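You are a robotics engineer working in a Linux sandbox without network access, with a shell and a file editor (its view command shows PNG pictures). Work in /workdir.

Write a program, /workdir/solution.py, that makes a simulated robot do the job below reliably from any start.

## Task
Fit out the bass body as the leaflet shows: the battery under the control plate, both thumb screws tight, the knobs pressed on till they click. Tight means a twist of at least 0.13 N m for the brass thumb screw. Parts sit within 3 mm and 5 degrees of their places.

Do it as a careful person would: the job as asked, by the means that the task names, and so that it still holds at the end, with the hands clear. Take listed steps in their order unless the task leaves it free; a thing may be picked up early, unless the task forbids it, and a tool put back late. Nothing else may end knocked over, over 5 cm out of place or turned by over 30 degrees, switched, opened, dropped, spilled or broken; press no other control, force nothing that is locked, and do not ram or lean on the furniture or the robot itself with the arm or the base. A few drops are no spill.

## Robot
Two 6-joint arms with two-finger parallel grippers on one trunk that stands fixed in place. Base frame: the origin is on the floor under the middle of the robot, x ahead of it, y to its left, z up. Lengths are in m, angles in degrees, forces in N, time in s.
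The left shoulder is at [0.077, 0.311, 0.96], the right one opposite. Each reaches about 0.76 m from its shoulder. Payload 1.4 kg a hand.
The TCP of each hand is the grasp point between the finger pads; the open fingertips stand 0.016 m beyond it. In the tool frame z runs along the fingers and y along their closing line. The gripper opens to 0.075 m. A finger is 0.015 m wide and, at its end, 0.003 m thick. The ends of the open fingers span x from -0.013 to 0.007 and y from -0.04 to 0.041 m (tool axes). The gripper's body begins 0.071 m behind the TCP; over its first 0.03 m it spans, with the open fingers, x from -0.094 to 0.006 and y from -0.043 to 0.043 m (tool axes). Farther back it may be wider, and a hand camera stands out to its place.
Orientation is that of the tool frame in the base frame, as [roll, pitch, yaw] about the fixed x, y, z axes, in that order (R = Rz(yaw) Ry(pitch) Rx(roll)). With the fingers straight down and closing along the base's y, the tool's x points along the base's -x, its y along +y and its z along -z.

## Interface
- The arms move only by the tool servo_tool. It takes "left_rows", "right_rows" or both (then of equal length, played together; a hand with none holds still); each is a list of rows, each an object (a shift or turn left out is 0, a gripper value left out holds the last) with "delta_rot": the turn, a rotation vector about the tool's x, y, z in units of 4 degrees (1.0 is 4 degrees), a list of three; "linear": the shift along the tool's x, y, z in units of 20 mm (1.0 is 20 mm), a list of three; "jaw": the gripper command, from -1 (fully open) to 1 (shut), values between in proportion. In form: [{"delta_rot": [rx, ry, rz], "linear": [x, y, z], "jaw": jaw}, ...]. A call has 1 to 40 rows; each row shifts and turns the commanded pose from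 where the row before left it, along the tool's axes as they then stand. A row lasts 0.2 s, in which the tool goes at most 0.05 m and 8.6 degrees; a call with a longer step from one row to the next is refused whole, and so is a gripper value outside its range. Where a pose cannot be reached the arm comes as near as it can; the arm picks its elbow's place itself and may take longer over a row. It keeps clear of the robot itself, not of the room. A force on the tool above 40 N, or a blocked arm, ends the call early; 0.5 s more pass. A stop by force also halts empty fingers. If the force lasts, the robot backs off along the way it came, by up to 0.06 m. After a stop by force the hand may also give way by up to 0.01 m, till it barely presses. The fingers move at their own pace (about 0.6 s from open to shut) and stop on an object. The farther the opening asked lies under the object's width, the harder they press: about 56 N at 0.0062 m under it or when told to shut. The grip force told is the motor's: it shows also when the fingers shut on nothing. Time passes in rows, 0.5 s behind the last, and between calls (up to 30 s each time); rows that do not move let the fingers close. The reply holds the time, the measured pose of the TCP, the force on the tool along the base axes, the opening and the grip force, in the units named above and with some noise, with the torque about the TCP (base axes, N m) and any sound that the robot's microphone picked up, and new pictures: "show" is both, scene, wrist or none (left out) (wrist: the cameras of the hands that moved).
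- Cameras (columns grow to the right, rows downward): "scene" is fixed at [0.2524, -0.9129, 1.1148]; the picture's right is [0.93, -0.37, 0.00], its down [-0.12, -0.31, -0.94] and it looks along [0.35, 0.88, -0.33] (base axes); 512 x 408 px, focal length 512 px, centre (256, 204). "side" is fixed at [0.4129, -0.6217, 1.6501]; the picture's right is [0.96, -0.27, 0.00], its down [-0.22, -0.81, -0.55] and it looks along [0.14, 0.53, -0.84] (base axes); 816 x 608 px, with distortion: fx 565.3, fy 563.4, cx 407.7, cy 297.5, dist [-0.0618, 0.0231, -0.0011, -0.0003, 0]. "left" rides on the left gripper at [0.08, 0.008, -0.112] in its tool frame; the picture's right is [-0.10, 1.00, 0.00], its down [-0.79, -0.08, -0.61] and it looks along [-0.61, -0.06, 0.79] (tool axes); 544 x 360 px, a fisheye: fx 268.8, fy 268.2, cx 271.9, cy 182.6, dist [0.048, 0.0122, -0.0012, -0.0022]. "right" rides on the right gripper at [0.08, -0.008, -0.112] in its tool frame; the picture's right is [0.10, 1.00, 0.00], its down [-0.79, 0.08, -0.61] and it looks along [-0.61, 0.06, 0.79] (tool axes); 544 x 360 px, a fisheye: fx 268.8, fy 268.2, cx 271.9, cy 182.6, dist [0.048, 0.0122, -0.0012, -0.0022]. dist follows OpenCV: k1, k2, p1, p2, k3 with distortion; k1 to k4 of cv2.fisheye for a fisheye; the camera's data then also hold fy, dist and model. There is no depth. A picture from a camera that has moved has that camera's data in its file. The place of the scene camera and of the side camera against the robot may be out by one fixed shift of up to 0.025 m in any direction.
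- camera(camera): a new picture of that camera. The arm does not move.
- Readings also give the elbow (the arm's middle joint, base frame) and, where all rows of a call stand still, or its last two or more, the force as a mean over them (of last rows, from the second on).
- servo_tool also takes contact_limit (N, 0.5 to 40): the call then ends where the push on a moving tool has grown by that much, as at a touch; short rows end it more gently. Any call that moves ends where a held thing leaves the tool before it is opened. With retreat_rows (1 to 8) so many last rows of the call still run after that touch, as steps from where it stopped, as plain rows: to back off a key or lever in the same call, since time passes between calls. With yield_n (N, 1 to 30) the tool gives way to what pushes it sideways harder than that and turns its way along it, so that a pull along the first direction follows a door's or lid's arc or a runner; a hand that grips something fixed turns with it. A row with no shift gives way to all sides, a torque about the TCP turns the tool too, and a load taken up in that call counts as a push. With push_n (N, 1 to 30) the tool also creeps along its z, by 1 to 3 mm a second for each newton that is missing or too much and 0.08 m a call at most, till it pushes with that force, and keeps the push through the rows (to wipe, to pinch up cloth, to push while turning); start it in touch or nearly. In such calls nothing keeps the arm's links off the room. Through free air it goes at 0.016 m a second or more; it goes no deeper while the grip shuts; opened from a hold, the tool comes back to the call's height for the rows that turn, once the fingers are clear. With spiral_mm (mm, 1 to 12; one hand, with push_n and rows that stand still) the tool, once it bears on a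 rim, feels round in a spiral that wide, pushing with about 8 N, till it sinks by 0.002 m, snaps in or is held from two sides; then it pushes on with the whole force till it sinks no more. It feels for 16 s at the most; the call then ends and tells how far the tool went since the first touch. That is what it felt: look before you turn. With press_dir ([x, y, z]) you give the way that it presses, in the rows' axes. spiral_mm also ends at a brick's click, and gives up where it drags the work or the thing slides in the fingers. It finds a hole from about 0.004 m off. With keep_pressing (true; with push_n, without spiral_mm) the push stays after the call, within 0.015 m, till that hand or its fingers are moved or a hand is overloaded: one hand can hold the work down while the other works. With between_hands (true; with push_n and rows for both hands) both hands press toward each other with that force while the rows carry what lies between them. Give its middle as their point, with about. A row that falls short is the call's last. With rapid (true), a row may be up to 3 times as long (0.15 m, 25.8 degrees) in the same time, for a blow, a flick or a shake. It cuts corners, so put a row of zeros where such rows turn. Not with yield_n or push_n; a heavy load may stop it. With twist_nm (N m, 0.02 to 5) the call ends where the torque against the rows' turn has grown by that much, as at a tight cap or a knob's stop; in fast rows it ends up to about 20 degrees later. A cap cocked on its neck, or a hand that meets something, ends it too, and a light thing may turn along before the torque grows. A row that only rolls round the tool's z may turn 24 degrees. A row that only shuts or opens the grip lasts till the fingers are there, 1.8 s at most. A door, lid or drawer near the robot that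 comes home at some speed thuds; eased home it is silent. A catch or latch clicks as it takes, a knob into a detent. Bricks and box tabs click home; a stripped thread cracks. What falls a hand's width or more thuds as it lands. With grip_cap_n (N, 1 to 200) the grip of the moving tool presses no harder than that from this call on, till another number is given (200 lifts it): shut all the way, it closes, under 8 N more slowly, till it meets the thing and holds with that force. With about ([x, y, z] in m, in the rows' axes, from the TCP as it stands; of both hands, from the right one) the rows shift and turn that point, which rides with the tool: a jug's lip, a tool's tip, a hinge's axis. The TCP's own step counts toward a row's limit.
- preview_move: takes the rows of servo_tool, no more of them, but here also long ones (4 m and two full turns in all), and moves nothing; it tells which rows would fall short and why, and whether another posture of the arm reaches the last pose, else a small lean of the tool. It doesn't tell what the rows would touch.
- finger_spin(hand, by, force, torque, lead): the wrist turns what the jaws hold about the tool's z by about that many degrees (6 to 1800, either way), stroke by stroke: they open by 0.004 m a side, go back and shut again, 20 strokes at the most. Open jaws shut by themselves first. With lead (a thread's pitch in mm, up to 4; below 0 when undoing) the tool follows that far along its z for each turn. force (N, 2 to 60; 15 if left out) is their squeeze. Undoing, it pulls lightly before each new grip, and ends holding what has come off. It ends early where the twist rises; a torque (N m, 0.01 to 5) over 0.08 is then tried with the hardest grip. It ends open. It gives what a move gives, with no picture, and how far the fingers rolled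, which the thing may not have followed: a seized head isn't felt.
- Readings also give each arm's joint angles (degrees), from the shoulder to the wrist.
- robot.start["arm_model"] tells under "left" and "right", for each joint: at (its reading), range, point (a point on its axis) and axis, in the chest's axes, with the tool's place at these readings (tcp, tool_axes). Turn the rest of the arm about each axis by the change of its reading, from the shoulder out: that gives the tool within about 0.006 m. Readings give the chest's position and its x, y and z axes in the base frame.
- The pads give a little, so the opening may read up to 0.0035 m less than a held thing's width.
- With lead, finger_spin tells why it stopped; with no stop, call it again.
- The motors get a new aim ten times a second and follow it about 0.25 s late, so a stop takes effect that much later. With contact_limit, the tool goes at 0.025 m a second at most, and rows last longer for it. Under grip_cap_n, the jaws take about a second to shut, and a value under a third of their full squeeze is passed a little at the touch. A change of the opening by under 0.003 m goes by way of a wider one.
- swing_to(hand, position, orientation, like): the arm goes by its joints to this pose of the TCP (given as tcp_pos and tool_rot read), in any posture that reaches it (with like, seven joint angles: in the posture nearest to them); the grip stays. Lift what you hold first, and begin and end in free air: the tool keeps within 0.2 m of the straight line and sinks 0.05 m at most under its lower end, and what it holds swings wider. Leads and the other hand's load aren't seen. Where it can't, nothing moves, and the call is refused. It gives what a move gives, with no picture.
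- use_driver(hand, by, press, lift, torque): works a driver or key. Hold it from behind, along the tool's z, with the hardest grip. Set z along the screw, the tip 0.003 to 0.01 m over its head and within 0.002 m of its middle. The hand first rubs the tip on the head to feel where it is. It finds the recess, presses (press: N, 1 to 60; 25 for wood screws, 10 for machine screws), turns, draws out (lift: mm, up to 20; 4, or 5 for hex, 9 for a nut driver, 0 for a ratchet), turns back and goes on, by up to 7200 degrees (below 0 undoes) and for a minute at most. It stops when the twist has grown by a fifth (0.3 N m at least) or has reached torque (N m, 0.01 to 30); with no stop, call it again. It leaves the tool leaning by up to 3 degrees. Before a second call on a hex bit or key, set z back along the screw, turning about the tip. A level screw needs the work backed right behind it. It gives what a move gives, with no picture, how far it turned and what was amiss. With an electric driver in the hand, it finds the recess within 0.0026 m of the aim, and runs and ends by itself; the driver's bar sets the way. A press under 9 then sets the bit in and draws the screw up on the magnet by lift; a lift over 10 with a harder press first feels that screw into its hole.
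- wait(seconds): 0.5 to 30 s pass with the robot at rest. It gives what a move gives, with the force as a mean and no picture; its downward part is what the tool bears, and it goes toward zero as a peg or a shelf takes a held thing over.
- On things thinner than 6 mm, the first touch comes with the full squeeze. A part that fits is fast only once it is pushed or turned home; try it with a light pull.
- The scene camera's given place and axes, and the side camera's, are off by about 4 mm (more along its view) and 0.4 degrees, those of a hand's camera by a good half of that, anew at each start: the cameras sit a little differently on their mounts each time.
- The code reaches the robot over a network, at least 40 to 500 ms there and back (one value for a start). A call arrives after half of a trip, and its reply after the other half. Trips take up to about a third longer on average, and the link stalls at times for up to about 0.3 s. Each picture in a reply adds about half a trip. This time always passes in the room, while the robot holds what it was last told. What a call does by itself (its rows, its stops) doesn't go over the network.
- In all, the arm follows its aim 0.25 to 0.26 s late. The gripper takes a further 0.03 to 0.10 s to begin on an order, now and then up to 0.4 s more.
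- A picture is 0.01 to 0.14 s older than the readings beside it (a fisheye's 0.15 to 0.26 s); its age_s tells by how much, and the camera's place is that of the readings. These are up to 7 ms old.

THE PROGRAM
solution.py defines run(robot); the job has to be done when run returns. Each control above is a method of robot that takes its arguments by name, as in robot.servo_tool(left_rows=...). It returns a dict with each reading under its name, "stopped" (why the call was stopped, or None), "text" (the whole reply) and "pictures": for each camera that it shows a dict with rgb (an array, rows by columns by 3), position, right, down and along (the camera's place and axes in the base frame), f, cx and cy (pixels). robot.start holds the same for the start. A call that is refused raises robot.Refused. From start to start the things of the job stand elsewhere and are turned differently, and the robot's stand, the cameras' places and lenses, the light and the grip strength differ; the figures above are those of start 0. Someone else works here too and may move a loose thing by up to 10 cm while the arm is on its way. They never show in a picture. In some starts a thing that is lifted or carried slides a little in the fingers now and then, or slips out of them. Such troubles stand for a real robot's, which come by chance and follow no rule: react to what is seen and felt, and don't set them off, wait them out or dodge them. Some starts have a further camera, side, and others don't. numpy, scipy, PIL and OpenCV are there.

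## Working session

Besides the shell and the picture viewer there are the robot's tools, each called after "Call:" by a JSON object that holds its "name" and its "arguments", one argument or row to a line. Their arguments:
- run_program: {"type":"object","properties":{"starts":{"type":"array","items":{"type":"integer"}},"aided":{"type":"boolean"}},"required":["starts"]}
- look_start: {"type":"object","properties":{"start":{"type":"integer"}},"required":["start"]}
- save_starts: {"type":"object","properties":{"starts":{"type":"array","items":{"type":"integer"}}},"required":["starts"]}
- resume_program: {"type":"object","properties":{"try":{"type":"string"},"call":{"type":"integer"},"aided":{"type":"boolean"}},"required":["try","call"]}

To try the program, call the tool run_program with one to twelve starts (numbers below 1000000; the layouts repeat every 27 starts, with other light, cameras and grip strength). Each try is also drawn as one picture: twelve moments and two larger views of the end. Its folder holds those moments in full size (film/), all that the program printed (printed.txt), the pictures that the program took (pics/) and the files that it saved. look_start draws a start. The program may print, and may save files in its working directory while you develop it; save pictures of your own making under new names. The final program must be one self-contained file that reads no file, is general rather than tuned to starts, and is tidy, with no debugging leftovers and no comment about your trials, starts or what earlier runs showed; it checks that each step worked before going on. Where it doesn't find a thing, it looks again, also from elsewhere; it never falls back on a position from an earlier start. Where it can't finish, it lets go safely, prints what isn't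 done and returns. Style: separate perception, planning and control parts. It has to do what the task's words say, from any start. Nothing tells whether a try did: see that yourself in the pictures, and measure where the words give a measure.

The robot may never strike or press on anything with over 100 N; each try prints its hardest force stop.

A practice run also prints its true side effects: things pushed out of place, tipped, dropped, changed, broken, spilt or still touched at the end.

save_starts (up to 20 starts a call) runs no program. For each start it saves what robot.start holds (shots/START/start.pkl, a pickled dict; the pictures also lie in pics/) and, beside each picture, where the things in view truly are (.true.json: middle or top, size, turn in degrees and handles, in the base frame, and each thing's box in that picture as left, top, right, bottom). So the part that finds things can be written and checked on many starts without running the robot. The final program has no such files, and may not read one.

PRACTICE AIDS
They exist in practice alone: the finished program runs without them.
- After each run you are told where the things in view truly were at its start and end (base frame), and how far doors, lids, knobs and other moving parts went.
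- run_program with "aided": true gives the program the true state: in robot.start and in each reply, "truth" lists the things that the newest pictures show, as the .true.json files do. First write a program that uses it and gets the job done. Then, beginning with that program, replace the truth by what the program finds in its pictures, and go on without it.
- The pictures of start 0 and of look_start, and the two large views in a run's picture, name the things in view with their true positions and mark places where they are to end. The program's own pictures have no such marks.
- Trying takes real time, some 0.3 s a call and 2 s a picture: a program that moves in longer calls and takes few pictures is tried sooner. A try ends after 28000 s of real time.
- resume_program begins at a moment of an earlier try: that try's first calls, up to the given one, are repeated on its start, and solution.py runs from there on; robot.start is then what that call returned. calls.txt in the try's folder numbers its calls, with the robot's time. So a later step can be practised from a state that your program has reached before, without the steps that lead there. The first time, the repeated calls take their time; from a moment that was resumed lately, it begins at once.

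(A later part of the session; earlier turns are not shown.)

```bash
cd /workdir; cat src/45_world.py
```

```text
# ======================================================================================================
# Perception: what is known of the world
# ======================================================================================================

def read_tool(reply, hand):
    return make_pose(Rotation.from_euler("xyz", reply[f"{hand}_tool_rot"], degrees=True).as_matrix(),
                     reply[f"{hand}_tcp_pos"])


def read_camera(picture):
    axes = Rotation.from_matrix(np.c_[picture["right"], picture["down"], picture["along"]])
    return make_pose(axes.as_matrix(), picture["position"])


class World:
    MAP = Grid(0.002)

    def __init__(self, start):
        self.models = {hand: ArmModel(hand) for hand in HANDS}
        self.body, self.trays = Body(), {"left": Tray(265.7, 165.1), "right": Tray(306, 185.1, TRAY_BLOCKS)}
        self.calibration = Calibration(self.models, [self.body, *self.trays.values()])
        self.mounts, self.greys, self.parts, self.mishaps = {}, {}, [], []
        self.bare = np.zeros(self.MAP.shape, bool)      # where the ground has been seen to be bare
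        self.middle = np.array([0.53, 0.0, TABLE])      # of the work area; it is put under the body once that is seen
        for hand in HANDS:
            picture = start["pictures"][hand]
            nominal = invert(read_tool(start, hand)) @ read_camera(picture)
            self.mounts[hand] = measure_mount(View(picture, nominal), FULL_GAP)

    def loose(self, kind):
        return [part for part in self.parts if part.kind is kind and part.seat is None]

    def seated(self, kind):
        return [part for part in self.parts if part.kind is kind and part.seat is not None]

    def free_seats(self, kind):
        """The farthest comes first."""
        free = set(range(len(kind.seats))) - {part.seat for part in self.seated(kind)}
        return sorted(free, key=lambda seat: -self.models[kind.side].span(self.seat_pose(kind, seat)[:3, 3]))

    def seat_pose(self, kind, seat):
        """Where a part belongs; the screws and the knobs go by the plate as it was last seen."""
        pose = self.body.pose @ shift(*(MM * np.array(kind.seats[seat])))
        for plate in self.seated(PLATE) if kind in (SCREW, KNOB) else ():
            pose = plate.pose @ invert(self.seat_pose(PLATE, 0)) @ pose
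        return pose

    def is_on_body(self, part):
        return self.MAP.look_up(self.MAP.mask([apply(self.body.pose, BODY_OUTLINE)]), part.pose[:3, 3]) > 0

    def work_area(self):
        return self.MAP.mask([self.middle + WORK_AREA]) > 0

    def heights(self, parts=()):
        """A map of the heights of the furniture, the body and these parts."""
        loops = []
        for tray in self.trays.values():
            loops += [apply(tray.pose, loop) for loop in tray.relief if tray.found]
        if self.body.found:
            loops += [apply(self.body.pose, loop) for loop in [BODY_OUTLINE] + BODY_RELIEF]
            loops += [self.middle + loop for loop in BACKDROP]
        heights = np.full(self.MAP.shape, TABLE if self.body.found else BODY_TOP + 0.02, np.float32)
        for loop in loops:
            self.MAP.fill(heights, loop, loop[0, 2])
        for part in parts:
            for piece in part.pieces:
                outline = silhouette(piece, piece[0] + 10 * Z)
                heights = np.maximum(heights, self.MAP.fill(np.zeros_like(heights), outline, piece[:, 2].max()))
        return heights

    def take_in(self, hand, picture, joints, gap, load=()):
        """Calibrates an arm by its camera's picture, and returns the view.  load: the pieces that the hand holds."""
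        tool = self.models[hand].true_pose(joints)
        view = View(picture, tool @ self.mounts[hand])
        robot = [apply(tool, piece) for piece in both_fingers(FINGER, gap) + [FINGER_RAIL]]
        view.clear &= ~view.paint([silhouette(piece, view.eye) for piece in robot], 3)
        if view.eye[2] > SLAB_TOP[0, 2]:
            view.clear &= ~view.paint([subdivide(SLAB_TOP - depth * Z, 8) for depth in (0, 0.025, 0.05)], 3)
        pieces = [apply(tool, piece) for piece in load] + [piece for part in self.parts for piece in part.pieces]
        clear = view.clear & ~view.paint([silhouette(piece, view.eye) for piece in pieces], 2)
        newcomer = next((fixture for fixture in (self.body, self.trays[hand]) if not fixture.found), None)
        with self.body_moving():
            self.calibration.update(view, hand, joints, self.mounts[hand], clear, newcomer)
        if newcomer is self.body and self.body.found:
            self.middle = np.r_[apply(self.body.pose, BODY_MIDDLE)[:2], TABLE]
        if self.body.found:
            view.body = view.paint([apply(self.body.pose, BODY_OUTLINE) - depth * Z for depth in (0.005, 0.02)])
            view.body &= ~view.paint([apply(self.body.pose, CAVITY)])
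        self.read_colours(hand, view)
        return view

    @contextlib.contextmanager
    def body_moving(self):
        """Takes the seated parts along with a change of the body's place."""
        before = self.body.pose
        yield
        for part in self.parts:
            if part.seat is not None:
                part.pose = self.body.pose @ invert(before) @ part.pose

    def read_colours(self, hand, view):
        """Gives a view its maps of colours, and a mask of where bare table or felt would be seen."""
        table = view.paint([subdivide(self.middle + TABLE_TOP, 6)], 3)
        body = view.paint([apply(self.body.pose, BODY_OUTLINE) - depth * Z for depth in (0.003, 0.02, 0.038)], 2)
        wood, felt = np.zeros_like(table), np.zeros_like(table)
        for tray in self.trays.values():
            if tray.found:
                low, high = (view.paint([apply(tray.pose, tray.inside) + z * Z]) for z in (Tray.FELT, Tray.RIM))
                felt |= cv2.erode(low & high, disc(1))
                wood |= view.paint([apply(tray.pose, tray.outside) + z * Z for z in (0, Tray.RIM)], 1) & ~felt
                wood |= view.paint([apply(tray.pose, top * (1, 1, z)) for top in tray.blocks for z in (0.4, 0.7, 1)], 1)
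        view.ground = view.clear & table & ~body & ~wood
        bare = view.ground & ~felt
        if bare.sum() > 8000 or hand not in self.greys:
            self.greys[hand] = np.median(view.rgb[bare > 0 if bare.any() else view.clear > 0], 0)
        view.colours = colour_maps(view.rgb, self.greys[hand], bare, view.ground & felt)
        if not self.seated(PLATE):
            view.colours["black"][view.paint([apply(self.body.pose, CAVITY)], 2) > 0] = 0

    def notice(self, views, side, expected=()):
        """Brings the loose parts and the bare ground up to date with the last of some views.  It looks at the ground
        on one side of the body for the kinds that are laid out there, or, with no side, everywhere for all kinds."""
        view, heights = views[-1], self.heights()
        ground = view.on_level(np.dstack(np.indices(view.clear.shape)[::-1]), TABLE)
        region = np.uint8(norm(ground - view.eye) < 0.42)
        plain = region & view.ground & (view.colours["plain"] > 127)
        self.bare |= sample(plain, view.project(self.MAP.at_height(TABLE)), cv2.INTER_NEAREST) > 0
        if side:
            region &= (ground[..., 1] - self.body.place[1]) * (1 if side == "left" else -1) > -0.04
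        else:
            top = cv2.erode(np.uint8(np.abs(heights - BODY_TOP) < MM), disc(3))
            top = self.MAP.look_up(top, view.on_level(np.dstack(np.indices(view.clear.shape)[::-1]), BODY_TOP))
            view.ground |= top & view.clear
            view.colours["plain"] |= 255 * top

        def level_at(pixel):
            if view.body[tuple(np.int32(pixel[::-1]))]:
                return BODY_TOP
            return min(self.MAP.look_up(heights, view.on_level(pixel, TABLE + 0.013)), TABLE + Tray.FELT)

        def belied(part):
            pixel = view.project(part.pose[None, None, :3, 3])
            in_view, score = likeness(part.kind, fit_part(part.kind, part.pose, [view], leeway(2, 0.5, 1, 4)), view)
            return sample(region & view.ground, pixel, cv2.INTER_NEAREST).any() and in_view > 0.85 and score < 0.35

        kinds = [kind for kind in KINDS if side in (None, kind.side) and self.free_seats(kind)]
        found, work_area = coloured_parts(kinds, views, level_at, region), self.work_area()
        if PLATE in kinds:
            found.append(best_part(plate_guesses(view, region & self.MAP.look_up(work_area, ground)), views))
        found += [best_part([(part.kind, part.pose)], views) for part in expected]
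        for part in found:
            part.score -= 0.2 * (not self.MAP.look_up(work_area, part.pose[:3, 3]))
        found = [part for part in found if part.score > SURE_ENOUGH]
        for part in found:
            part.score -= 0.6 * norm(part.pose[:3, 3] - view.eye)
        self.parts = [old for old in self.parts if old.seat is not None or old.kind not in kinds or not belied(old)]
        for part in found:
            rivals = [old for old in self.parts if part.overlaps(old) or part.kind is old.kind is PLATE]
            if all(old.seat is None and part.score > old.score - 0.05 * (old.kind is part.kind) for old in rivals):
                self.parts = [old for old in self.parts if old not in rivals] + [part]

    def confirm(self, part, view):
        """Corrects a loose part's pose by a close view.  Returns whether it is still there."""
        pose = fit_part(part.kind, part.pose, [view], leeway(1.6, 0.5, 0.5, 2.5))
        in_view, score = likeness(part.kind, pose, view)
        if score > STILL_THERE:
            part.pose = pose
        return score > STILL_THERE or not in_view

    def confirm_seat(self, part, seat, view):
        """Corrects the pose of a part that was let go in a seat.  Returns whether it sits there, the right way round."""
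        kind, home = part.kind, self.seat_pose(part.kind, seat)
        pose, strayed = better_fit(kind, home, [view], leeway(0.9, 0.7, 1, 1.5), leeway(3, 3, 8, 5))
        in_view, score = likeness(kind, pose, view)
        if kind.period == 360 and likeness(kind, pose @ turn(Z, 180), view)[1] > score + CLEARLY:
            pose, strayed = pose @ turn(Z, 180), True
        elif in_view and score < STILL_THERE:
            return False
        part.pose = pose if strayed else home
        return not strayed

    def doubt_fixtures(self):
        """Allows for the body or a tray having been pushed a little."""
        self.calibration.loosen(self.body, (1.5 * MM, 1.5 * MM, 0.5))
        for tray in self.trays.values():
            self.calibration.loosen(tray, (3 * MM, 3 * MM, 1.0))

    def sight_plate(self, view):
        """Corrects the pose of the plate, which has some play in its seat, unless the view only grazes it."""
        for plate in self.seated(PLATE):
            if unit(view.eye - plate.pose[:3, 3])[2] > 0.4:
                freedoms = leeway(1.2, 0.01, 0.01, 0.5), leeway(4, 0.01, 0.01, 2)
                plate.pose, _ = better_fit(PLATE, self.seat_pose(PLATE, 0), [view], *freedoms)
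```

```bash
cd /workdir; N=9000 W=150 ./tt 021 116 'MOVED|SURVEY|found|confirm|PRINT|inspect|PUSH|gone' | tail -90
```

```text
227 found long(780,232,732 y174 t0 s0.91) TRUE [1.3 -1.3 -0.5] yaw+0 tilt0 z0.732
227 PUSH l r0.73 t65 j6:94 m12 [-43.8 4.1 -0. ]
253 gone [-38.2 3.8 -0. ]
253 == inspect long(742,236,732 y174 t0 s0.91)
258 found long(749,236,732 y169 t1 s0.85) TRUE [2.5 -2.3 -0.4] yaw+0 tilt0 z0.732
258 PUSH l r0.70 t50 j6:95 m15 [-15.9 1.5 -0. ]
282 gone [-9.7 0.8 -0. ]
282 == inspect long(740,237,732 y169 t1 s0.85)
287 found long(741,237,731 y168 t1 s0.83) TRUE [0.3 -1.6 0.2] yaw+1 tilt0 z0.732
289 confirm True [1.0, 0.99] [-0.6 0.7 1. 0.5 -0. 1.2] TRUE [0.9 -2.2 -0.8] yaw+0 tilt0 z0.732
296 PRINT long pickup: the fingers didn't get hold of it
296 == inspect long(740,238,732 y169 t1 s0.83)
301 found long(750,241,732 y0 t0 s0.85) TRUE [1.6 0.6 -0. ] yaw+0 tilt0 z0.732
303 confirm True [1.0, 0.61] [-0.4 1.8 0.6 -0.1 -0.2 -0. ] TRUE [2. -1.3 -0.6] yaw+0 tilt0 z0.732
319 == inspect long(403,461,732 y0 t0 s0.85)
324 look l 0/0 50/51 0/65 | 0/0 51/51 53/56 | MOVED [0. 0. 0. 0. -0.3 -0. 0.1 -20. -0. ]
324 PRINT long pickup: it isn't where it was seen
332 == inspect long(746,235,732 y1 t0 s0.54)
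337 found long(744,234,732 y2 t1 s0.95) TRUE [1.9 0.5 -0.5] yaw+0 tilt0 z0.732
339 confirm True [1.0, 1.04] [-0.4 4.3 -0.2 -0.1 0.1 0.1] TRUE [2.2 -3.9 -0.3] yaw+0 tilt0 z0.732
346 PRINT long pickup: the fingers didn't get hold of it
364 SURVEY left None [489.1 2.4 0. ] [552.4 281.9 -0. ] saddle(423,-25,772 y0 t0 s1.00) saddle(423,-7,772 y0 t0 s0.91) saddle(423,11,772 y0 t0 s0.96) 
364 == inspect long(758,215,732 y0 t0 s0.95)
369 found long(739,237,741 y0 t17 s0.95) TRUE [19.4 -22.6 -9.5] yaw+0 tilt0 z0.732
369 PRINT long pickup: no grasp brings it to its seat
369 == inspect long(757,214,733 y0 t0 s0.90)
374 found long(738,237,741 y0 t17 s-0.05) TRUE [20.2 -21.8 -9.4] yaw+0 tilt0 z0.732
374 PRINT long pickup: no grasp brings it to its seat
374 == inspect long(757,215,733 y0 t1 s0.96)
379 found long(737,236,742 y-1 t17 s-1.05) TRUE [21.4 -21.5 -10.2] yaw+1 tilt0 z0.732
379 PRINT long pickup: no grasp brings it to its seat
397 SURVEY left None [489.2 2.4 -0. ] [552.5 281.9 -0.1] saddle(423,-25,772 y0 t0 s1.00) saddle(423,-7,772 y0 t0 s0.91) saddle(423,11,772 y0 t0 s0.96)
397 == inspect long(758,215,732 y0 t0 s0.96)
402 found long(737,235,742 y-1 t18 s-2.05) TRUE [21.5 -20.1 -10.7] yaw+1 tilt0 z0.732
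402 PRINT long pickup: no grasp brings it to its seat
402 == inspect long(757,215,733 y0 t0 s0.97)
407 found long(736,235,742 y-1 t18 s-3.05) TRUE [23. -20.2 -10.4] yaw+1 tilt0 z0.732
407 PRINT long pickup: no grasp brings it to its seat
407 == inspect long(757,215,733 y1 t1 s0.97)
412 found long(735,235,742 y-1 t18 s-4.05) TRUE [23.6 -19.9 -10.7] yaw+1 tilt0 z0.732
412 PRINT long pickup: no grasp brings it to its seat
430 SURVEY left None [489.2 2.4 0. ] [552.5 282. -0. ] saddle(424,-25,772 y0 t0 s1.00) saddle(424,-7,772 y0 t0 s0.91) saddle(424,11,772 y0 t0 s0.96) s
430 == inspect long(758,215,732 y0 t0 s0.96)
435 found long(736,235,743 y-1 t18 s-5.05) TRUE [22.8 -20. -11.1] yaw+1 tilt0 z0.732
435 PRINT long pickup: no grasp brings it to its seat
435 == inspect long(757,215,733 y0 t0 s0.95)
440 found long(735,235,743 y-1 t18 s-6.05) TRUE [23.6 -20.3 -11.3] yaw+1 tilt0 z0.732
440 PRINT long pickup: no grasp brings it to its seat
440 == inspect rest(340,-302,727 y112 t0 s0.97)
446 PRINT thumb rest: it isn't where it was seen
450 == inspect rest(341,-306,727 y112 t0 s0.91)
455 found rest(341,-304,722 y112 t2 s0.68) TRUE [1.3 0.4 5.8] yaw+0 tilt0 z0.728
457 confirm True [1.0, 0.99] [1.1 -0.8 0.2 -0.1 0.3 -0.5] TRUE [0.2 1.3 5.5] yaw+0 tilt0 z0.728
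475 confirm False [1.0, -0.22] [0. 0. 0. 0. 0. 0.] TRUE [-10.7 0.4 -1. ] yaw-1 tilt90 z0.727
475 PRINT thumb rest: it is no longer where it was
475 == inspect rest(378,-392,728 y100 t0 s0.68)
480 PRINT thumb rest: it isn't where it was seen
498 SURVEY right None [489.1 -0.9 -0.1] [573.1 268.8 -0.2] plate(649,-300,741 y89 t1 s0.76) screw(450,-345,730 y0 t0 s0.78) screw(474,-188,729 y-77 t9
498 == inspect rest(369,-393,726 y98 t90 s0.77)
503 found rest(366,-392,728 y-81 t90 s0.75) TRUE [1.3 -0.4 -1.2] yaw+0 tilt90 z0.727
505 confirm True [1.0, 1.1] [0.1 -0.2 -0.5 0.1 0.1 0.1] TRUE [1.2 -0.2 -0.7] yaw+0 tilt90 z0.727
532 == inspect rest(420,-426,727 y100 t89 s0.75)
538 found rest(421,-427,727 y-84 t89 s0.83) TRUE [0.1 -0.8 -0.5] yaw+0 tilt90 z0.727
540 confirm True [1.0, 0.99] [0.2 0. -0.1 -0. 0. 0.1] TRUE [-0.1 -0.8 -0.4] yaw+0 tilt90 z0.727
557 == inspect rest(419,-424,727 y89 t89 s0.83)
563 PRINT thumb rest: it isn't where it was seen
565 == inspect rest(415,-423,727 y-99 t89 s0.74)
570 found rest(416,-424,727 y-103 t89 s0.59) TRUE [-2.1 0.6 5. ] yaw+3 tilt88 z0.733
572 confirm True [1.0, 0.8] [0.4 2.6 0.2 -0. 0.1 3.1] TRUE [-2.5 -2. 4.8] yaw+0 tilt88 z0.733
588 == inspect rest(420,-422,727 y-100 t89 s0.59)
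593 found rest(416,-425,727 y-103 t89 s0.62) TRUE [-1.1 0.3 5.1] yaw+3 tilt88 z0.733
595 confirm True [1.0, 0.92] [0.2 1.9 0.3 0. 0.1 2.8] TRUE [-1.2 -1.6 4.9] yaw+0 tilt88 z0.733
611 == inspect rest(419,-422,727 y-100 t89 s0.62)
616 found rest(415,-424,732 y-100 t90 s0.58) TRUE [0.7 0. 0. ] yaw+0 tilt88 z0.733
618 confirm True [1.0, 0.88] [0.8 -0.7 -0.6 0.4 -0. 0.4] TRUE [-0. 0.7 0.6] yaw+0 tilt88 z0.733
635 == inspect rest(420,-422,727 y80 t89 s0.58)
640 found rest(415,-422,727 y-114 t90 s0.61) TRUE [-0. -0.5 6.5] yaw+1 tilt94 z0.734
642 confirm True [1.0, 0.8] [2. 0.7 0.5 -0.1 0.2 -0.9] TRUE [-2.1 -1.3 5.9] yaw+2 tilt94 z0.734
658 == inspect rest(518,-255,727 y-90 t89 s0.61)
661 look r 72/72 30/38 5/53 | 72/72 30/38 7/52 | 72/72 29/37 87/155 | MOVED [0.5 2.5 -0.2 -0.1 2.6 0.5 -0.1 -6.1 -0.7]
663 found rest(522,-257,728 y-95 t89 s0.65) TRUE [-0.9 -0.3 3.7] yaw+0 tilt90 z0.732
665 confirm True [1.0, 0.85] [-1.6 2.9 1.3 0.2 -0.3 -0.1] TRUE [1.2 -3.6 2.4] yaw+0 tilt90 z0.732
681 == inspect rest(518,-256,727 y-90 t89 s0.65)
686 found rest(518,-259,728 y-90 t89 s0.66) TRUE [-0.8 -0.1 3.3] yaw+0 tilt90 z0.732
688 confirm True [1.0, 1.08] [-0.9 1. 0.6 0.2 0.1 -0. ] TRUE [0.2 -1.1 2.7] yaw+0 tilt90 z0.732
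704 == inspect rest(418,-422,727 y-100 t89 s0.66)
709 found rest(413,-422,727 y-111 t90 s0.59) TRUE [0.7 1.6 6.6] yaw+0 tilt94 z0.734
711 confirm True [1.0, 0.81] [2.4 1.2 0.3 -0.1 0. -1.7] TRUE [-1.7 0.6 6.3] yaw+2 tilt94 z0.734
727 == inspect rest(421,-415,727 y-109 t89 s0.59)
732 found rest(423,-417,727 y-121 t9
```

```bash
cd /workdir; cat src/35_calibration.py; cat dev/trace.py | head -120
```

```text
# ======================================================================================================
# Perception: the body, the trays, and the calibration of the arms against them
# ======================================================================================================

class Grid:
    """Square cells over the work area; rows go along y and columns along x."""

    def __init__(self, cell, low=(0.0, -0.8), high=(1.0, 0.8)):
        self.cell, self.low = cell, np.array(low)
        self.xy = np.stack(np.meshgrid(*(np.arange(a, b, cell) for a, b in zip(low, high))), -1)
        self.shape = self.xy.shape[:2]

    def at_height(self, height):
        return np.dstack([self.xy, np.broadcast_to(height, self.shape)])

    def fill(self, image, loop, value):
        return cv2.fillPoly(image, [np.int32((loop[:, :2] - self.low) / self.cell * 8)], value, shift=3)

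    def mask(self, loops):
        image = np.zeros(self.shape, np.uint8)
        for loop in loops:
            self.fill(image, loop, 1)
        return image

    def look_up(self, image, points):
        cells = np.int32((points[..., :2] - self.low) / self.cell + 0.5)
        return image[np.clip(cells[..., 1], 0, self.shape[0] - 1), np.clip(cells[..., 0], 0, self.shape[1] - 1)]


def warmth(rgb):
    return (rgb[..., 0] - rgb[..., 2]) / (rgb[..., 0] + rgb[..., 2] + 15)


def trace_sides(rectangle, spacing, inset):
    """A contour along a rectangle's sides, short of its corners, with the warmer colour outside."""
    contour = trace(rectangle, spacing) + np.eye(7)[6]
    return contour[norm(contour[:, None, :3] - rectangle).min(1) > inset]


class Fixture:
    """A large thing that seldom moves.  Its place is x, y and yaw."""

    height, place, found, missing = TABLE, np.zeros(3), False, True
    PATTERN_GRID = Grid(0.004, (-0.26, -0.26), (0.261, 0.261))
    SEARCH_GRID = Grid(0.004, (-0.1, -0.8), (1.15, 0.8))

    @property
    def pose(self):
        return level_pose(*self.place[:2], self.height, self.place[2])

    def search(self, view):
        """The place at which the fixture's pattern best matches the picture, seen as from above."""
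        pixels = view.project(self.SEARCH_GRID.at_height(self.height))
        feature = self.feature(sample(view.rgb, pixels)) * sample(view.clear, pixels, cv2.INTER_NEAREST)
        matches = []
        for yaw in self.yaws:
            pattern = cv2.GaussianBlur(np.float32(self.pattern(turn(Z, yaw))), (0, 0), 1)
            _, score, _, corner = cv2.minMaxLoc(cv2.matchTemplate(np.float32(feature), pattern, cv2.TM_CCORR))
            matches.append((score, *(self.SEARCH_GRID.xy[corner[::-1]] - self.PATTERN_GRID.low), yaw))
        return max(matches)[1:]


class Body(Fixture):
    height, yaws = BODY_TOP, range(-180, 180, 4)
    RIMS = np.vstack([trace_sides(rim, 0.004, 0.003) for rim in POCKETS + [CAVITY]])

    def contour(self, eye):
        return self.RIMS

    def feature(self, rgb):
        return np.clip((warmth(rgb) - 0.35) * 8, -1, 1)

    def pattern(self, pose):
        whole = self.PATTERN_GRID.mask([apply(pose, BODY_OUTLINE)])
        holes = self.PATTERN_GRID.mask([apply(pose, rim) for rim in POCKETS + [CAVITY, BRIDGE]])
        return cv2.erode(whole, disc(8)) - 3.0 * holes - 0.7 * (cv2.dilate(whole, disc(4)) - cv2.erode(whole, disc(2)))


class Tray(Fixture):
    yaws = range(-90, 90, 3)
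    FELT, RIM = 0.005, 0.011

    def __init__(self, length, width, blocks=()):
        self.inside, self.outside, self.blocks = oblong(length - 7, width - 7), oblong(length + 7, width + 7), blocks
        self.relief = [self.outside + self.RIM * Z, self.inside + self.FELT * Z, *blocks]
        self.middle = trace_sides(oblong(length, width), 0.009, 0.012)

    def contour(self, eye):
        """The inner and outer edge of the moulded rim; which line of it shows depends on the side it is seen from."""
        points, tangents = self.middle[:, :3], self.middle[:, 3:6]
        outward = np.cross(tangents, Z)
        slope = (dot(eye - points, outward) / eye[2])[:, None]
        grazed = unit(outward - slope * Z)
        inner = np.where(slope > 0, 10.2 * Z - 1.14 * grazed, 5.4 * Z - 2.65 * grazed) - 1.96 * outward
        outer = np.where(slope > 0, 7.8 * Z + 1.19 * grazed, 10.2 * Z + 1.14 * grazed) + 1.96 * outward
        return np.c_[np.r_[points + MM * inner, points + MM * outer], np.r_[tangents, -tangents], np.ones(2 * len(points))]

    def feature(self, rgb):
        ridge = cv2.morphologyEx(rgb[..., 0] - rgb[..., 2], cv2.MORPH_TOPHAT, disc(3))
        return np.clip(ridge / (rgb[..., 0] + 25) * 8, 0, 1)

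    def pattern(self, pose):
        rim = self.PATTERN_GRID.mask([apply(pose, self.outside)]) - self.PATTERN_GRID.mask([apply(pose, self.inside)])
        return rim - cv2.GaussianBlur(np.float32(rim), (0, 0), 3)


class Calibration:
    """A Kalman filter over both arms' errors and the places of the fixtures."""

    def __init__(self, models, fixtures):
        self.models, self.fixtures = models, fixtures
        size = ArmModel.ERROR_MEAN.size
        self.state = np.r_[np.tile(ArmModel.ERROR_MEAN.ravel(), len(models)), np.zeros(3 * len(fixtures))]
        self.root = np.diag(np.r_[np.tile(ArmModel.ERROR_SPREAD.ravel(), len(models)), np.zeros(3 * len(fixtures))])
        self.span = {hand: slice(size * n, size * (n + 1)) for n, hand in enumerate(models)}
        self.span.update({fixture: slice(2 * size + 3 * n, 2 * size + 3 * n + 3) for n, fixture in enumerate(fixtures)})
        for hand, model in models.items():
            model.errors = self.state[self.span[hand]].reshape(-1, 6)
        for fixture in fixtures:
            fixture.place = self.state[self.span[fixture]]

    def loosen(self, owner, spread):
        noise = np.zeros((len(self.state), np.size(spread)))
        noise[self.span[owner]] = np.diag(np.ravel(spread))
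        self.root = np.linalg.qr(np.c_[self.root, noise].T, mode="r").T

    def note_travel(self, hand, degrees):
        """Forgets the slack of the joints that have moved."""
        keep = np.ones_like(ArmModel.ERROR_MEAN)
        keep[ArmModel.SLACK] = 0.9 * np.exp(-np.abs(degrees) / (1, 10, 10, 10, 10, 10))
        self.state[self.span[hand]] *= keep.ravel()
        self.root[self.span[hand]] *= keep.reshape(-1, 1)
        self.loosen(hand, np.sqrt(1 - keep ** 2) * ArmModel.ERROR_SPREAD + 0.01 * ArmModel.ERROR_SPREAD)

    def camera_rates(self, hand, joints, mount):
        """The camera's twist for a unit of each entry of the state."""
        model, rates = self.models[hand], np.zeros((6, len(self.state)))
        pose = model.true_pose(joints) @ mount
        varied = model.true_pose(joints, model.errors + 1e-5 * np.eye(model.errors.size).reshape(-1, 6, 6)) @ mount
        rates[:, self.span[hand]] = np.transpose([twist_between(pose, other) for other in varied]) / 1e-5
        return rates

    def anchor(self, fixture, view, camera_rates):
        """Puts a fixture where the picture shows it: unsure by as much as the camera's pose."""
        fixture.place[:] = fixture.search(view)
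        ray = fixture.pose[:3, 3] - view.eye
        moves = camera_rates[:3] + np.cross(camera_rates[3:].T, ray).T
        level = moves[:2] - np.outer(ray[:2] / ray[2], moves[2])
        carry = np.eye(len(self.state))
        carry[self.span[fixture]] = np.r_[level, np.degrees(camera_rates[5:])]
        self.root = carry @ self.root

    def update(self, view, hand, joints, mount, clear, newcomer=None):
        """Corrects the state and the view's pose by the fixtures' edges, which are looked for in the mask clear.

        A fixture whose edges are missing is tried nearby, and then searched for as a newcomer is.  A new place is
        taken only if the picture bears it out."""
        known = [fixture for fixture in self.fixtures if fixture.found]
        before = self.state.copy(), self.root, view.pose
        support = self.correct(view, hand, joints, mount, clear, known) if known else {}
        after = self.state.copy(), self.root, view.pose
        for fixture, on_edge in support.items():
            if len(on_edge) >= 25:
                fixture.missing = on_edge.mean() < 0.35
        missing = [fixture for fixture in known if fixture.missing]
        for anew, fixture in [*itertools.product((False, True), missing)] + [(True, newcomer)] * bool(newcomer):
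            self.state[:], self.root, view.pose = before
            old_place = fixture.place.copy()
            if anew:
                self.anchor(fixture, view, self.camera_rates(hand, joints, mount))
            self.loosen(fixture, (0.0055, 0.0055, 2.5))
            trial = self.correct(view, hand, joints, mount, clear, dict.fromkeys(known + [fixture]))
            needed = max(0.65 * len(trial[fixture]), 0.52 * len(fixture.contour(Z)) if anew else 20)
            gain = sum(map(np.sum, trial.values())) - sum(map(np.sum, support.values()))
            leap = fixture.found * norm((fixture.place - old_place)[:2])
            if trial[fixture].sum() > needed and gain > needed / 2 and leap < 0.2:
                fixture.found, fixture.missing = True, False
                return
        self.state[:], self.root, view.pose = after

    def correct(self, view, hand, joints, mount, clear, fixtures):
        """One step of the filter.  Returned is, for each fixture, whether each of its points in view is on an edge."""
        start, camera_rates, counts = self.state.copy(), self.camera_rates(hand, joints, mount), {}

        def settle(values):
            self.state[:] = start + self.root @ values
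            view.pose = self.models[hand].true_pose(joints) @ mount

        def observe(values, reach):
            settle(values)
            profiles, all_rates = [], []
            for fixture in fixtures:
                contour = carry_contour(fixture.pose, fixture.contour(apply(invert(fixture.pose), view.eye)))
                seen, strength, rates = view.edges(contour, reach, clear)
                rows = -twist_rates(contour[seen, :3], rates, view.eye) @ camera_rates
                own = twist_rates(contour[seen, :3], rates, fixture.pose[:3, 3])
                rows[:, self.span[fixture]] = own[:, (0, 1, 5)] * (1, 1, np.radians(1))
                counts[fixture] = len(rows)
                profiles.append(strength)
                all_rates.append(rows @ self.root)
            return np.vstack(profiles), np.vstack(all_rates)

        values, root, on_edge = align(observe, len(self.state))
        settle(values)
        self.root = self.root @ root
        return dict(zip(counts, np.split(on_edge, np.cumsum(list(counts.values())))))


def measure_mount(view, gap):
    """The camera's pose in the tool's frame, from the fingers in a picture whose view has the nominal one."""
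    contour = np.array([np.r_[a + share * (b - a), unit(b - a), 0] for line in FINGER_LINES
                        for side in both_fingers(line, gap) for a, b in zip(side, side[1:])
                        for share in (0.1, 0.3, 0.5, 0.7, 0.9)])
    nominal, spread = view.pose, np.array([0.0022, 0.0018, 0.0022, 0.003, 0.003, 0.003])

    def observe(values, reach):
        view.pose = nudge(nominal, values * spread)
        seen, strength, rates = view.edges(contour, reach, view.clear)
        return strength, -twist_rates(contour[seen, :3], rates, view.eye) * spread

    return nudge(nominal, align(observe, 6)[0] * spread)
cv2.setNumThreads(1)
NAME={'saddle':SADDLE,'cream':CREAM_PICKUP,'long':LONG_PICKUP,'rest':THUMB_REST,'battery':BATTERY,'plate':PLATE,'screw':SCREW,'knob':KNOB}
SHORT={v:k for k,v in NAME.items()}; CUR={}
_print=print
def print(*a,**k):
    if not k: say('PRINT',*a)
    if k or 'fitted' not in str(a[0]) or 'All' in str(a[0]): _print(*a,**k)
def after(owner,name):
    def deco(f):
        old=getattr(owner,name) if owner else globals()[name]
        def new(*a,**k):
            r=old(*a,**k)
            try: f(r,*a,**k)
            except Exception: say('TRACEERR',traceback.format_exc()[-300:])
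            return r
        setattr(owner,name,new) if owner else globals().__setitem__(name,new)
    return deco
def before(owner,name):
    def deco(f):
        old=getattr(owner,name)
        def new(*a,**k): f(*a,**k); return old(*a,**k)
        setattr(owner,name,new)
    return deco
def true(kind,pose):
    a=CUR.get('arm'); T=(a.reply.get('truth') or []) if a else []; W=CUR['W']
    for t in T:
        if 'body' in t['name']: CUR['body']=t['centre']
    c=[t for t in T if SHORT[kind] in t['name']]
    if not c or 'body' not in CUR: return ''
    off=(apply(W.body.pose,BODY_MIDDLE)-CUR['body'])*(1,1,0); t=min(c,key=lambda t:norm(t['centre']+off-pose[:3,3]))
    return 'TRUE %s yaw%+d tilt%d z%.3f'%((t['centre']+off-pose[:3,3])*1000,wrap(t['yaw']-yaw_of(pose),kind.period or 360),t['tilt'],t['centre'][2])
def pdesc(p): return '%s(%d,%d,%d y%d t%d s%.2f)'%(SHORT[p.kind],*(p.pose[:3,3]*1000),yaw_of(p.pose),tilt_of(p.pose),p.score)
def tdesc(a,T): J=a.model.rough_joints(T); return 'r%.2f t%d j6:%d m%d'%(a.model.span(T[:3,3]),round((180-tilt_of(T))*np.sign(-T[2,0])),J[5],a.model.margin(J))
@before(Calibration,'update')
def _(c,*a,**k): CUR['sup']=''; CUR['pl']=c.state[-9:].copy()
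@after(Calibration,'correct')
def _(r,*a,**k): CUR['sup']+=' '.join('%d/%d'%(x.sum(),len(x)) for x in r.values())+' | '
@after(Calibration,'update')
def _(r,c,*a,**k):
    d=(c.state[-9:]-CUR['pl'])*np.tile([1000,1000,2],3)
    if abs(d).max()>3: CUR['sup']+='MOVED %s'%d
@after(Arm,'look')
def _(v,a):
    CUR['arm']=a; CUR['W']=W=a.world; say('look',a.hand[0],CUR.get('sup'))
    with open('views.pk','ab') as f: pickle.dump(dict(n=REC.n,hand=a.hand,pose=v.pose,state=W.calibration.state.copy(),root=np.float32(W.calibration.root),found=[x.found for x in W.calibration.fixtures],parts=[(SHORT[p.kind],p.pose,p.score,p.seat) for p in W.parts],held=a.part and (SHORT[a.part.kind],a.hold),tool=a.pose,bare=np.packbits(W.bare),mishaps=W.mishaps),f)
@after(Job,'survey')
def _(r,j,h): say('SURVEY',h,r,j.world.body.place*(1000,1000,1),j.world.trays[h].place*(1000,1000,1),*map(pdesc,[p for p in j.world.parts if p.kind.side==h]))
@before(Job,'inspect')
def _(j,p): say('== inspect',pdesc(p))
@after(Job,'inspect')
def _(r,j,p): say('found',pdesc(r),true(r.kind,r.pose))
@before(Worker,'pick')
def _(a,p,t): say('PICK',SHORT[p.kind],a.hand[0],'seat',t.seat,'pinch'*t.pinch,'w%d'%(t.width*1000),tdesc(a,p.pose@t.grasp),'>',tdesc(a,t.target@t.grasp),apply(t.grasp,FINGERTIPS)*1000,t.target[:3,3]*1000)
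@before(Worker,'push')
def _(a,p): say('PUSH',a.hand[0],tdesc(a,p.tool),p.way*1000)
@after(Worker,'push')
def _(r,a,p): say('gone',r*1000)
@after(Worker,'pick')
def _(r,a,p,t): say('gripped %.1f'%(a.gap*1000),a.reply[a.hand+'_grip_force'])
@before(World,'confirm')
def _(W,p,v): CUR['pose']=p.pose
@after(World,'confirm')
def _(r,W,p,v): say('confirm',r,np.round(likeness(p.kind,p.pose,v),2).tolist(),mmdeg(twist_between(CUR['pose'],p.pose)),true(p.kind,p.pose))
@after(Arm,'descend')
def _(r,a,*x,**k): say(' descend',-mmdeg(r)[:3],'trim',mmdeg(a.trim)[:3])
@after(Arm,'move')
def _(r,a,goal,speed=.04):
    if speed<.03: say(' push',-mmdeg(r)[:3],a.reply[a.hand+'_wrist_force'],'gap%.1f'%(a.gap*1000))
_ta=Worker.twists_along
def _tw(a,p):
    L=[]
    try:
        for t in _ta(a,p): L.append(int(t*100)); yield t
    finally: say(' stroke',len(p),'z%.1f'%((a.pose[2,3]-p[-1][2,3])*1000),'gap%.1f'%(a.gap*1000),*L)
Worker.twists_along=_tw
@before(Worker,'lift_off')
def _(a): CUR['z']=a.pose[2,3]; CUR['g']=a.gap
@after(Worker,'lift_off')
def _(r,a): say(' lift',r,'%.1f gap %.1f>%.1f'%((a.pose[2,3]-CUR['z'])*1000,CUR['g']*1000,a.gap*1000))
@after(None,'better_fit')
def _(r,kind,pose,views,*fr):
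    if (len(fr)>2 or fr[0][2,2]<1e-4) and not r[1]: return
    f=[fit_part(kind,pose,views,x) for x in fr]
    say(' holdfit' if len(fr)>2 else ' seatfit' if len(views)==1 else ' fit',SHORT[kind],'STRAYED'*int(r[1]),*['%.2f/%.2f %s'%(*likeness(kind,x,views[-1])[::-1],mmdeg(twist_between(pose,x))) for x in f],true(kind,r[0]))
@before(Worker,'sight_hold')
def _(a,e): CUR['e']=e
@after(Worker,'sight_hold')
def _(r,a,e): say(' hold',mmdeg(twist_between(a.pose@e,a.pose@a.hold)),true(a.part.kind,a.pose@a.hold))
@after(Pecks,'went_in')
def _(r,p,o,h): say(' PECK',o[:2]*1000,'%.1f'%(h[2]*1000),r,h[:2]*1000)
@after(Arm,'press')
def _(r,a,g,f,*x):
    if f[2]==0: say(' draw',f,(a.pose-g)[:3,3]*1000,a.reply[a.hand+'_wrist_force'])
@after(Worker,'bear_down')
def _(r,a,g,f,*x):
    if f>3: say(' press',f,r*1000,a.reply[a.hand+'_wrist_force'])
@after(World,'sight_plate')
def _(r,W,v):
    for p in W.seated(PLATE): say(' plate',mmdeg(twist_between(W.seat_pose(PLATE,0),p.pose))[[0,1,5]],np.round(likeness(PLATE,p.pose,v),2).tolist())
_run=run
def run(robot):
    robot=record(robot); t0=time.time()
    try: _run(robot)
    except Exception: say('CRASH',traceback.format_exc()); _print(traceback.format_exc()[-120:])
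    _print(REC.n,'calls, cpu %d s, wall %d s'%(time.process_time(),time.time()-t0))
```

```bash
cd /workdir; N=90000 W=220 ./tt 021 116 'MOVED|SURVEY|PRINT' | head -30; N=90000 W=200 ./tt 021 116 'look' | head -24
```

```text
5 look r 171/173 | MOVED [487.6 1.1 3.2 0. 0. 0. 0. 0. 0. ]
7 look r 161/161 | 161/161 71/154 | MOVED [3.1 -2.7 -4.2 0. 0. 0. 0. 0. 0. ]
9 look r 154/154 | 141/154 111/134 | MOVED [-1.3 4.8 0.7 0. 0. 0. 571.6 301. 0.2]
17 look r 12/46 94/131 | 38/42 94/130 | MOVED [-1.9 5.2 1.4 0. 0. 0. -2.1 0.2 0.8]
23 SURVEY right None [487. 4.7 -0.2] [570.2 296.1 0.1] screw(446,-345,727 y-14 t52 s0.80) rest(340,-302,727 y112 t0 s0.97) screw(471,-182,729 y76 t89 s0.74) plate(649,-300,741 y89 t1 s0.76) battery(519,-449,728 y23 t0 s1
26 look l 189/189 27/66 | 189/189 27/67 67/113 | MOVED [1.3 -1.5 0. 0. 0. 0. 2. -3.4 -0.3]
28 look l 183/184 0/0 | 183/184 0/0 36/148 | MOVED [2.5 -0.6 -0.2 0. 0. 0. 3. -1.1 -0.2]
30 look l 106/108 40/130 | 106/108 56/131 | 105/108 64/171 | 106/108 41/130 116/117 | MOVED [-1.7 -0.1 0.5 552.1 280.9 -0.2 -2.7 -0.5 0.5]
42 SURVEY left None [489. 2.9 0. ] [552.2 281.9 -0.1] saddle(499,238,732 y110 t0 s0.85) saddle(342,314,727 y13 t0 s0.96) saddle(373,253,727 y95 t0 s0.91) cream(370,203,731 y89 t0 s0.96) long(781,230,732 y174 t0 s0.94) cr
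81 PRINT saddle: fitted
108 PRINT saddle: fitted
135 PRINT saddle: fitted
138 look l 27/55 88/91 34/123 | 27/55 87/91 69/95 | MOVED [-0.1 0. -0. -0.1 0. 0. -0.5 -20. -0.1]
162 PRINT saddle: fitted
195 PRINT cream pickup: fitted
198 look l 0/0 83/84 23/95 | 0/0 82/84 72/82 | MOVED [-0. 0. 0. -0. 0. 0. 0.1 20.1 0.2]
222 PRINT cream pickup: fitted
296 PRINT long pickup: the fingers didn't get hold of it
324 look l 0/0 50/51 0/65 | 0/0 51/51 53/56 | MOVED [0. 0. 0. 0. -0.3 -0. 0.1 -20. -0. ]
324 PRINT long pickup: it isn't where it was seen
346 PRINT long pickup: the fingers didn't get hold of it
364 SURVEY left None [489.1 2.4 0. ] [552.4 281.9 -0. ] saddle(423,-25,772 y0 t0 s1.00) saddle(423,-7,772 y0 t0 s0.91) saddle(423,11,772 y0 t0 s0.96) saddle(423,30,772 y0 t0 s1.01) cream(613,-18,762 y0 t0 s1.02) cream(58
369 PRINT long pickup: no grasp brings it to its seat
374 PRINT long pickup: no grasp brings it to its seat
379 PRINT long pickup: no grasp brings it to its seat
397 SURVEY left None [489.2 2.4 -0. ] [552.5 281.9 -0.1] saddle(423,-25,772 y0 t0 s1.00) saddle(423,-7,772 y0 t0 s0.91) saddle(423,11,772 y0 t0 s0.96) saddle(423,30,772 y0 t0 s1.01) cream(613,-18,762 y0 t0 s1.02) cream(5
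402 PRINT long pickup: no grasp brings it to its seat
407 PRINT long pickup: no grasp brings it to its seat
412 PRINT long pickup: no grasp brings it to its seat
430 SURVEY left None [489.2 2.4 0. ] [552.5 282. -0. ] saddle(424,-25,772 y0 t0 s1.00) saddle(424,-7,772 y0 t0 s0.91) saddle(424,11,772 y0 t0 s0.96) saddle(424,30,772 y0 t0 s1.01) cream(613,-18,762 y0 t0 s1.02) cream(580
5 look r 171/173 | MOVED [487.6 1.1 3.2 0. 0. 0. 0. 0. 0. ]
7 look r 161/161 | 161/161 71/154 | MOVED [3.1 -2.7 -4.2 0. 0. 0. 0. 0. 0. ]
9 look r 154/154 | 141/154 111/134 | MOVED [-1.3 4.8 0.7 0. 0. 0. 571.6 301. 0.2]
11 look r 114/114 0/29 | 114/114 8/32 | 114/114 85/124 | 
13 look r 155/160 6/45 | 158/160 7/46 | 158/160 92/100 | 
15 look r 0/0 0/0 | 0/0 0/0 | 0/0 118/127 | 
17 look r 12/46 94/131 | 38/42 94/130 | MOVED [-1.9 5.2 1.4 0. 0. 0. -2.1 0.2 0.8]
19 look r 0/0 0/0 | 
21 look r 72/83 6/72 | 72/83 13/70 | 75/84 40/67 | 
23 look r 0/0 0/0 | 0/0 0/0 | 0/0 112/118 | 
26 look l 189/189 27/66 | 189/189 27/67 67/113 | MOVED [1.3 -1.5 0. 0. 0. 0. 2. -3.4 -0.3]
28 look l 183/184 0/0 | 183/184 0/0 36/148 | MOVED [2.5 -0.6 -0.2 0. 0. 0. 3. -1.1 -0.2]
30 look l 106/108 40/130 | 106/108 56/131 | 105/108 64/171 | 106/108 41/130 116/117 | MOVED [-1.7 -0.1 0.5 552.1 280.9 -0.2 -2.7 -0.5 0.5]
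32 look l 77/104 115/115 46/130 | 
34 look l 0/0 145/147 67/169 | 
36 look l 50/52 126/131 75/149 | 
38 look l 0/0 39/39 2/63 | 0/0 36/39 7/60 | 0/0 39/39 28/198 | 
40 look l 65/68 87/87 38/109 | 65/68 87/87 38/109 | 65/68 87/87 70/114 | 
42 look l 0/0 87/110 45/147 | 0/0 86/110 58/121 | 0/0 87/110 57/121 | 
45 look l 20/47 93/93 80/103 | 
47 look l 62/80 120/121 53/140 | 
49 look l 32/33 104/106 53/116 | 
58 look l 160/160 0/0 0/0 | 
70 look l 165/166 0/0 0/0 | 
```

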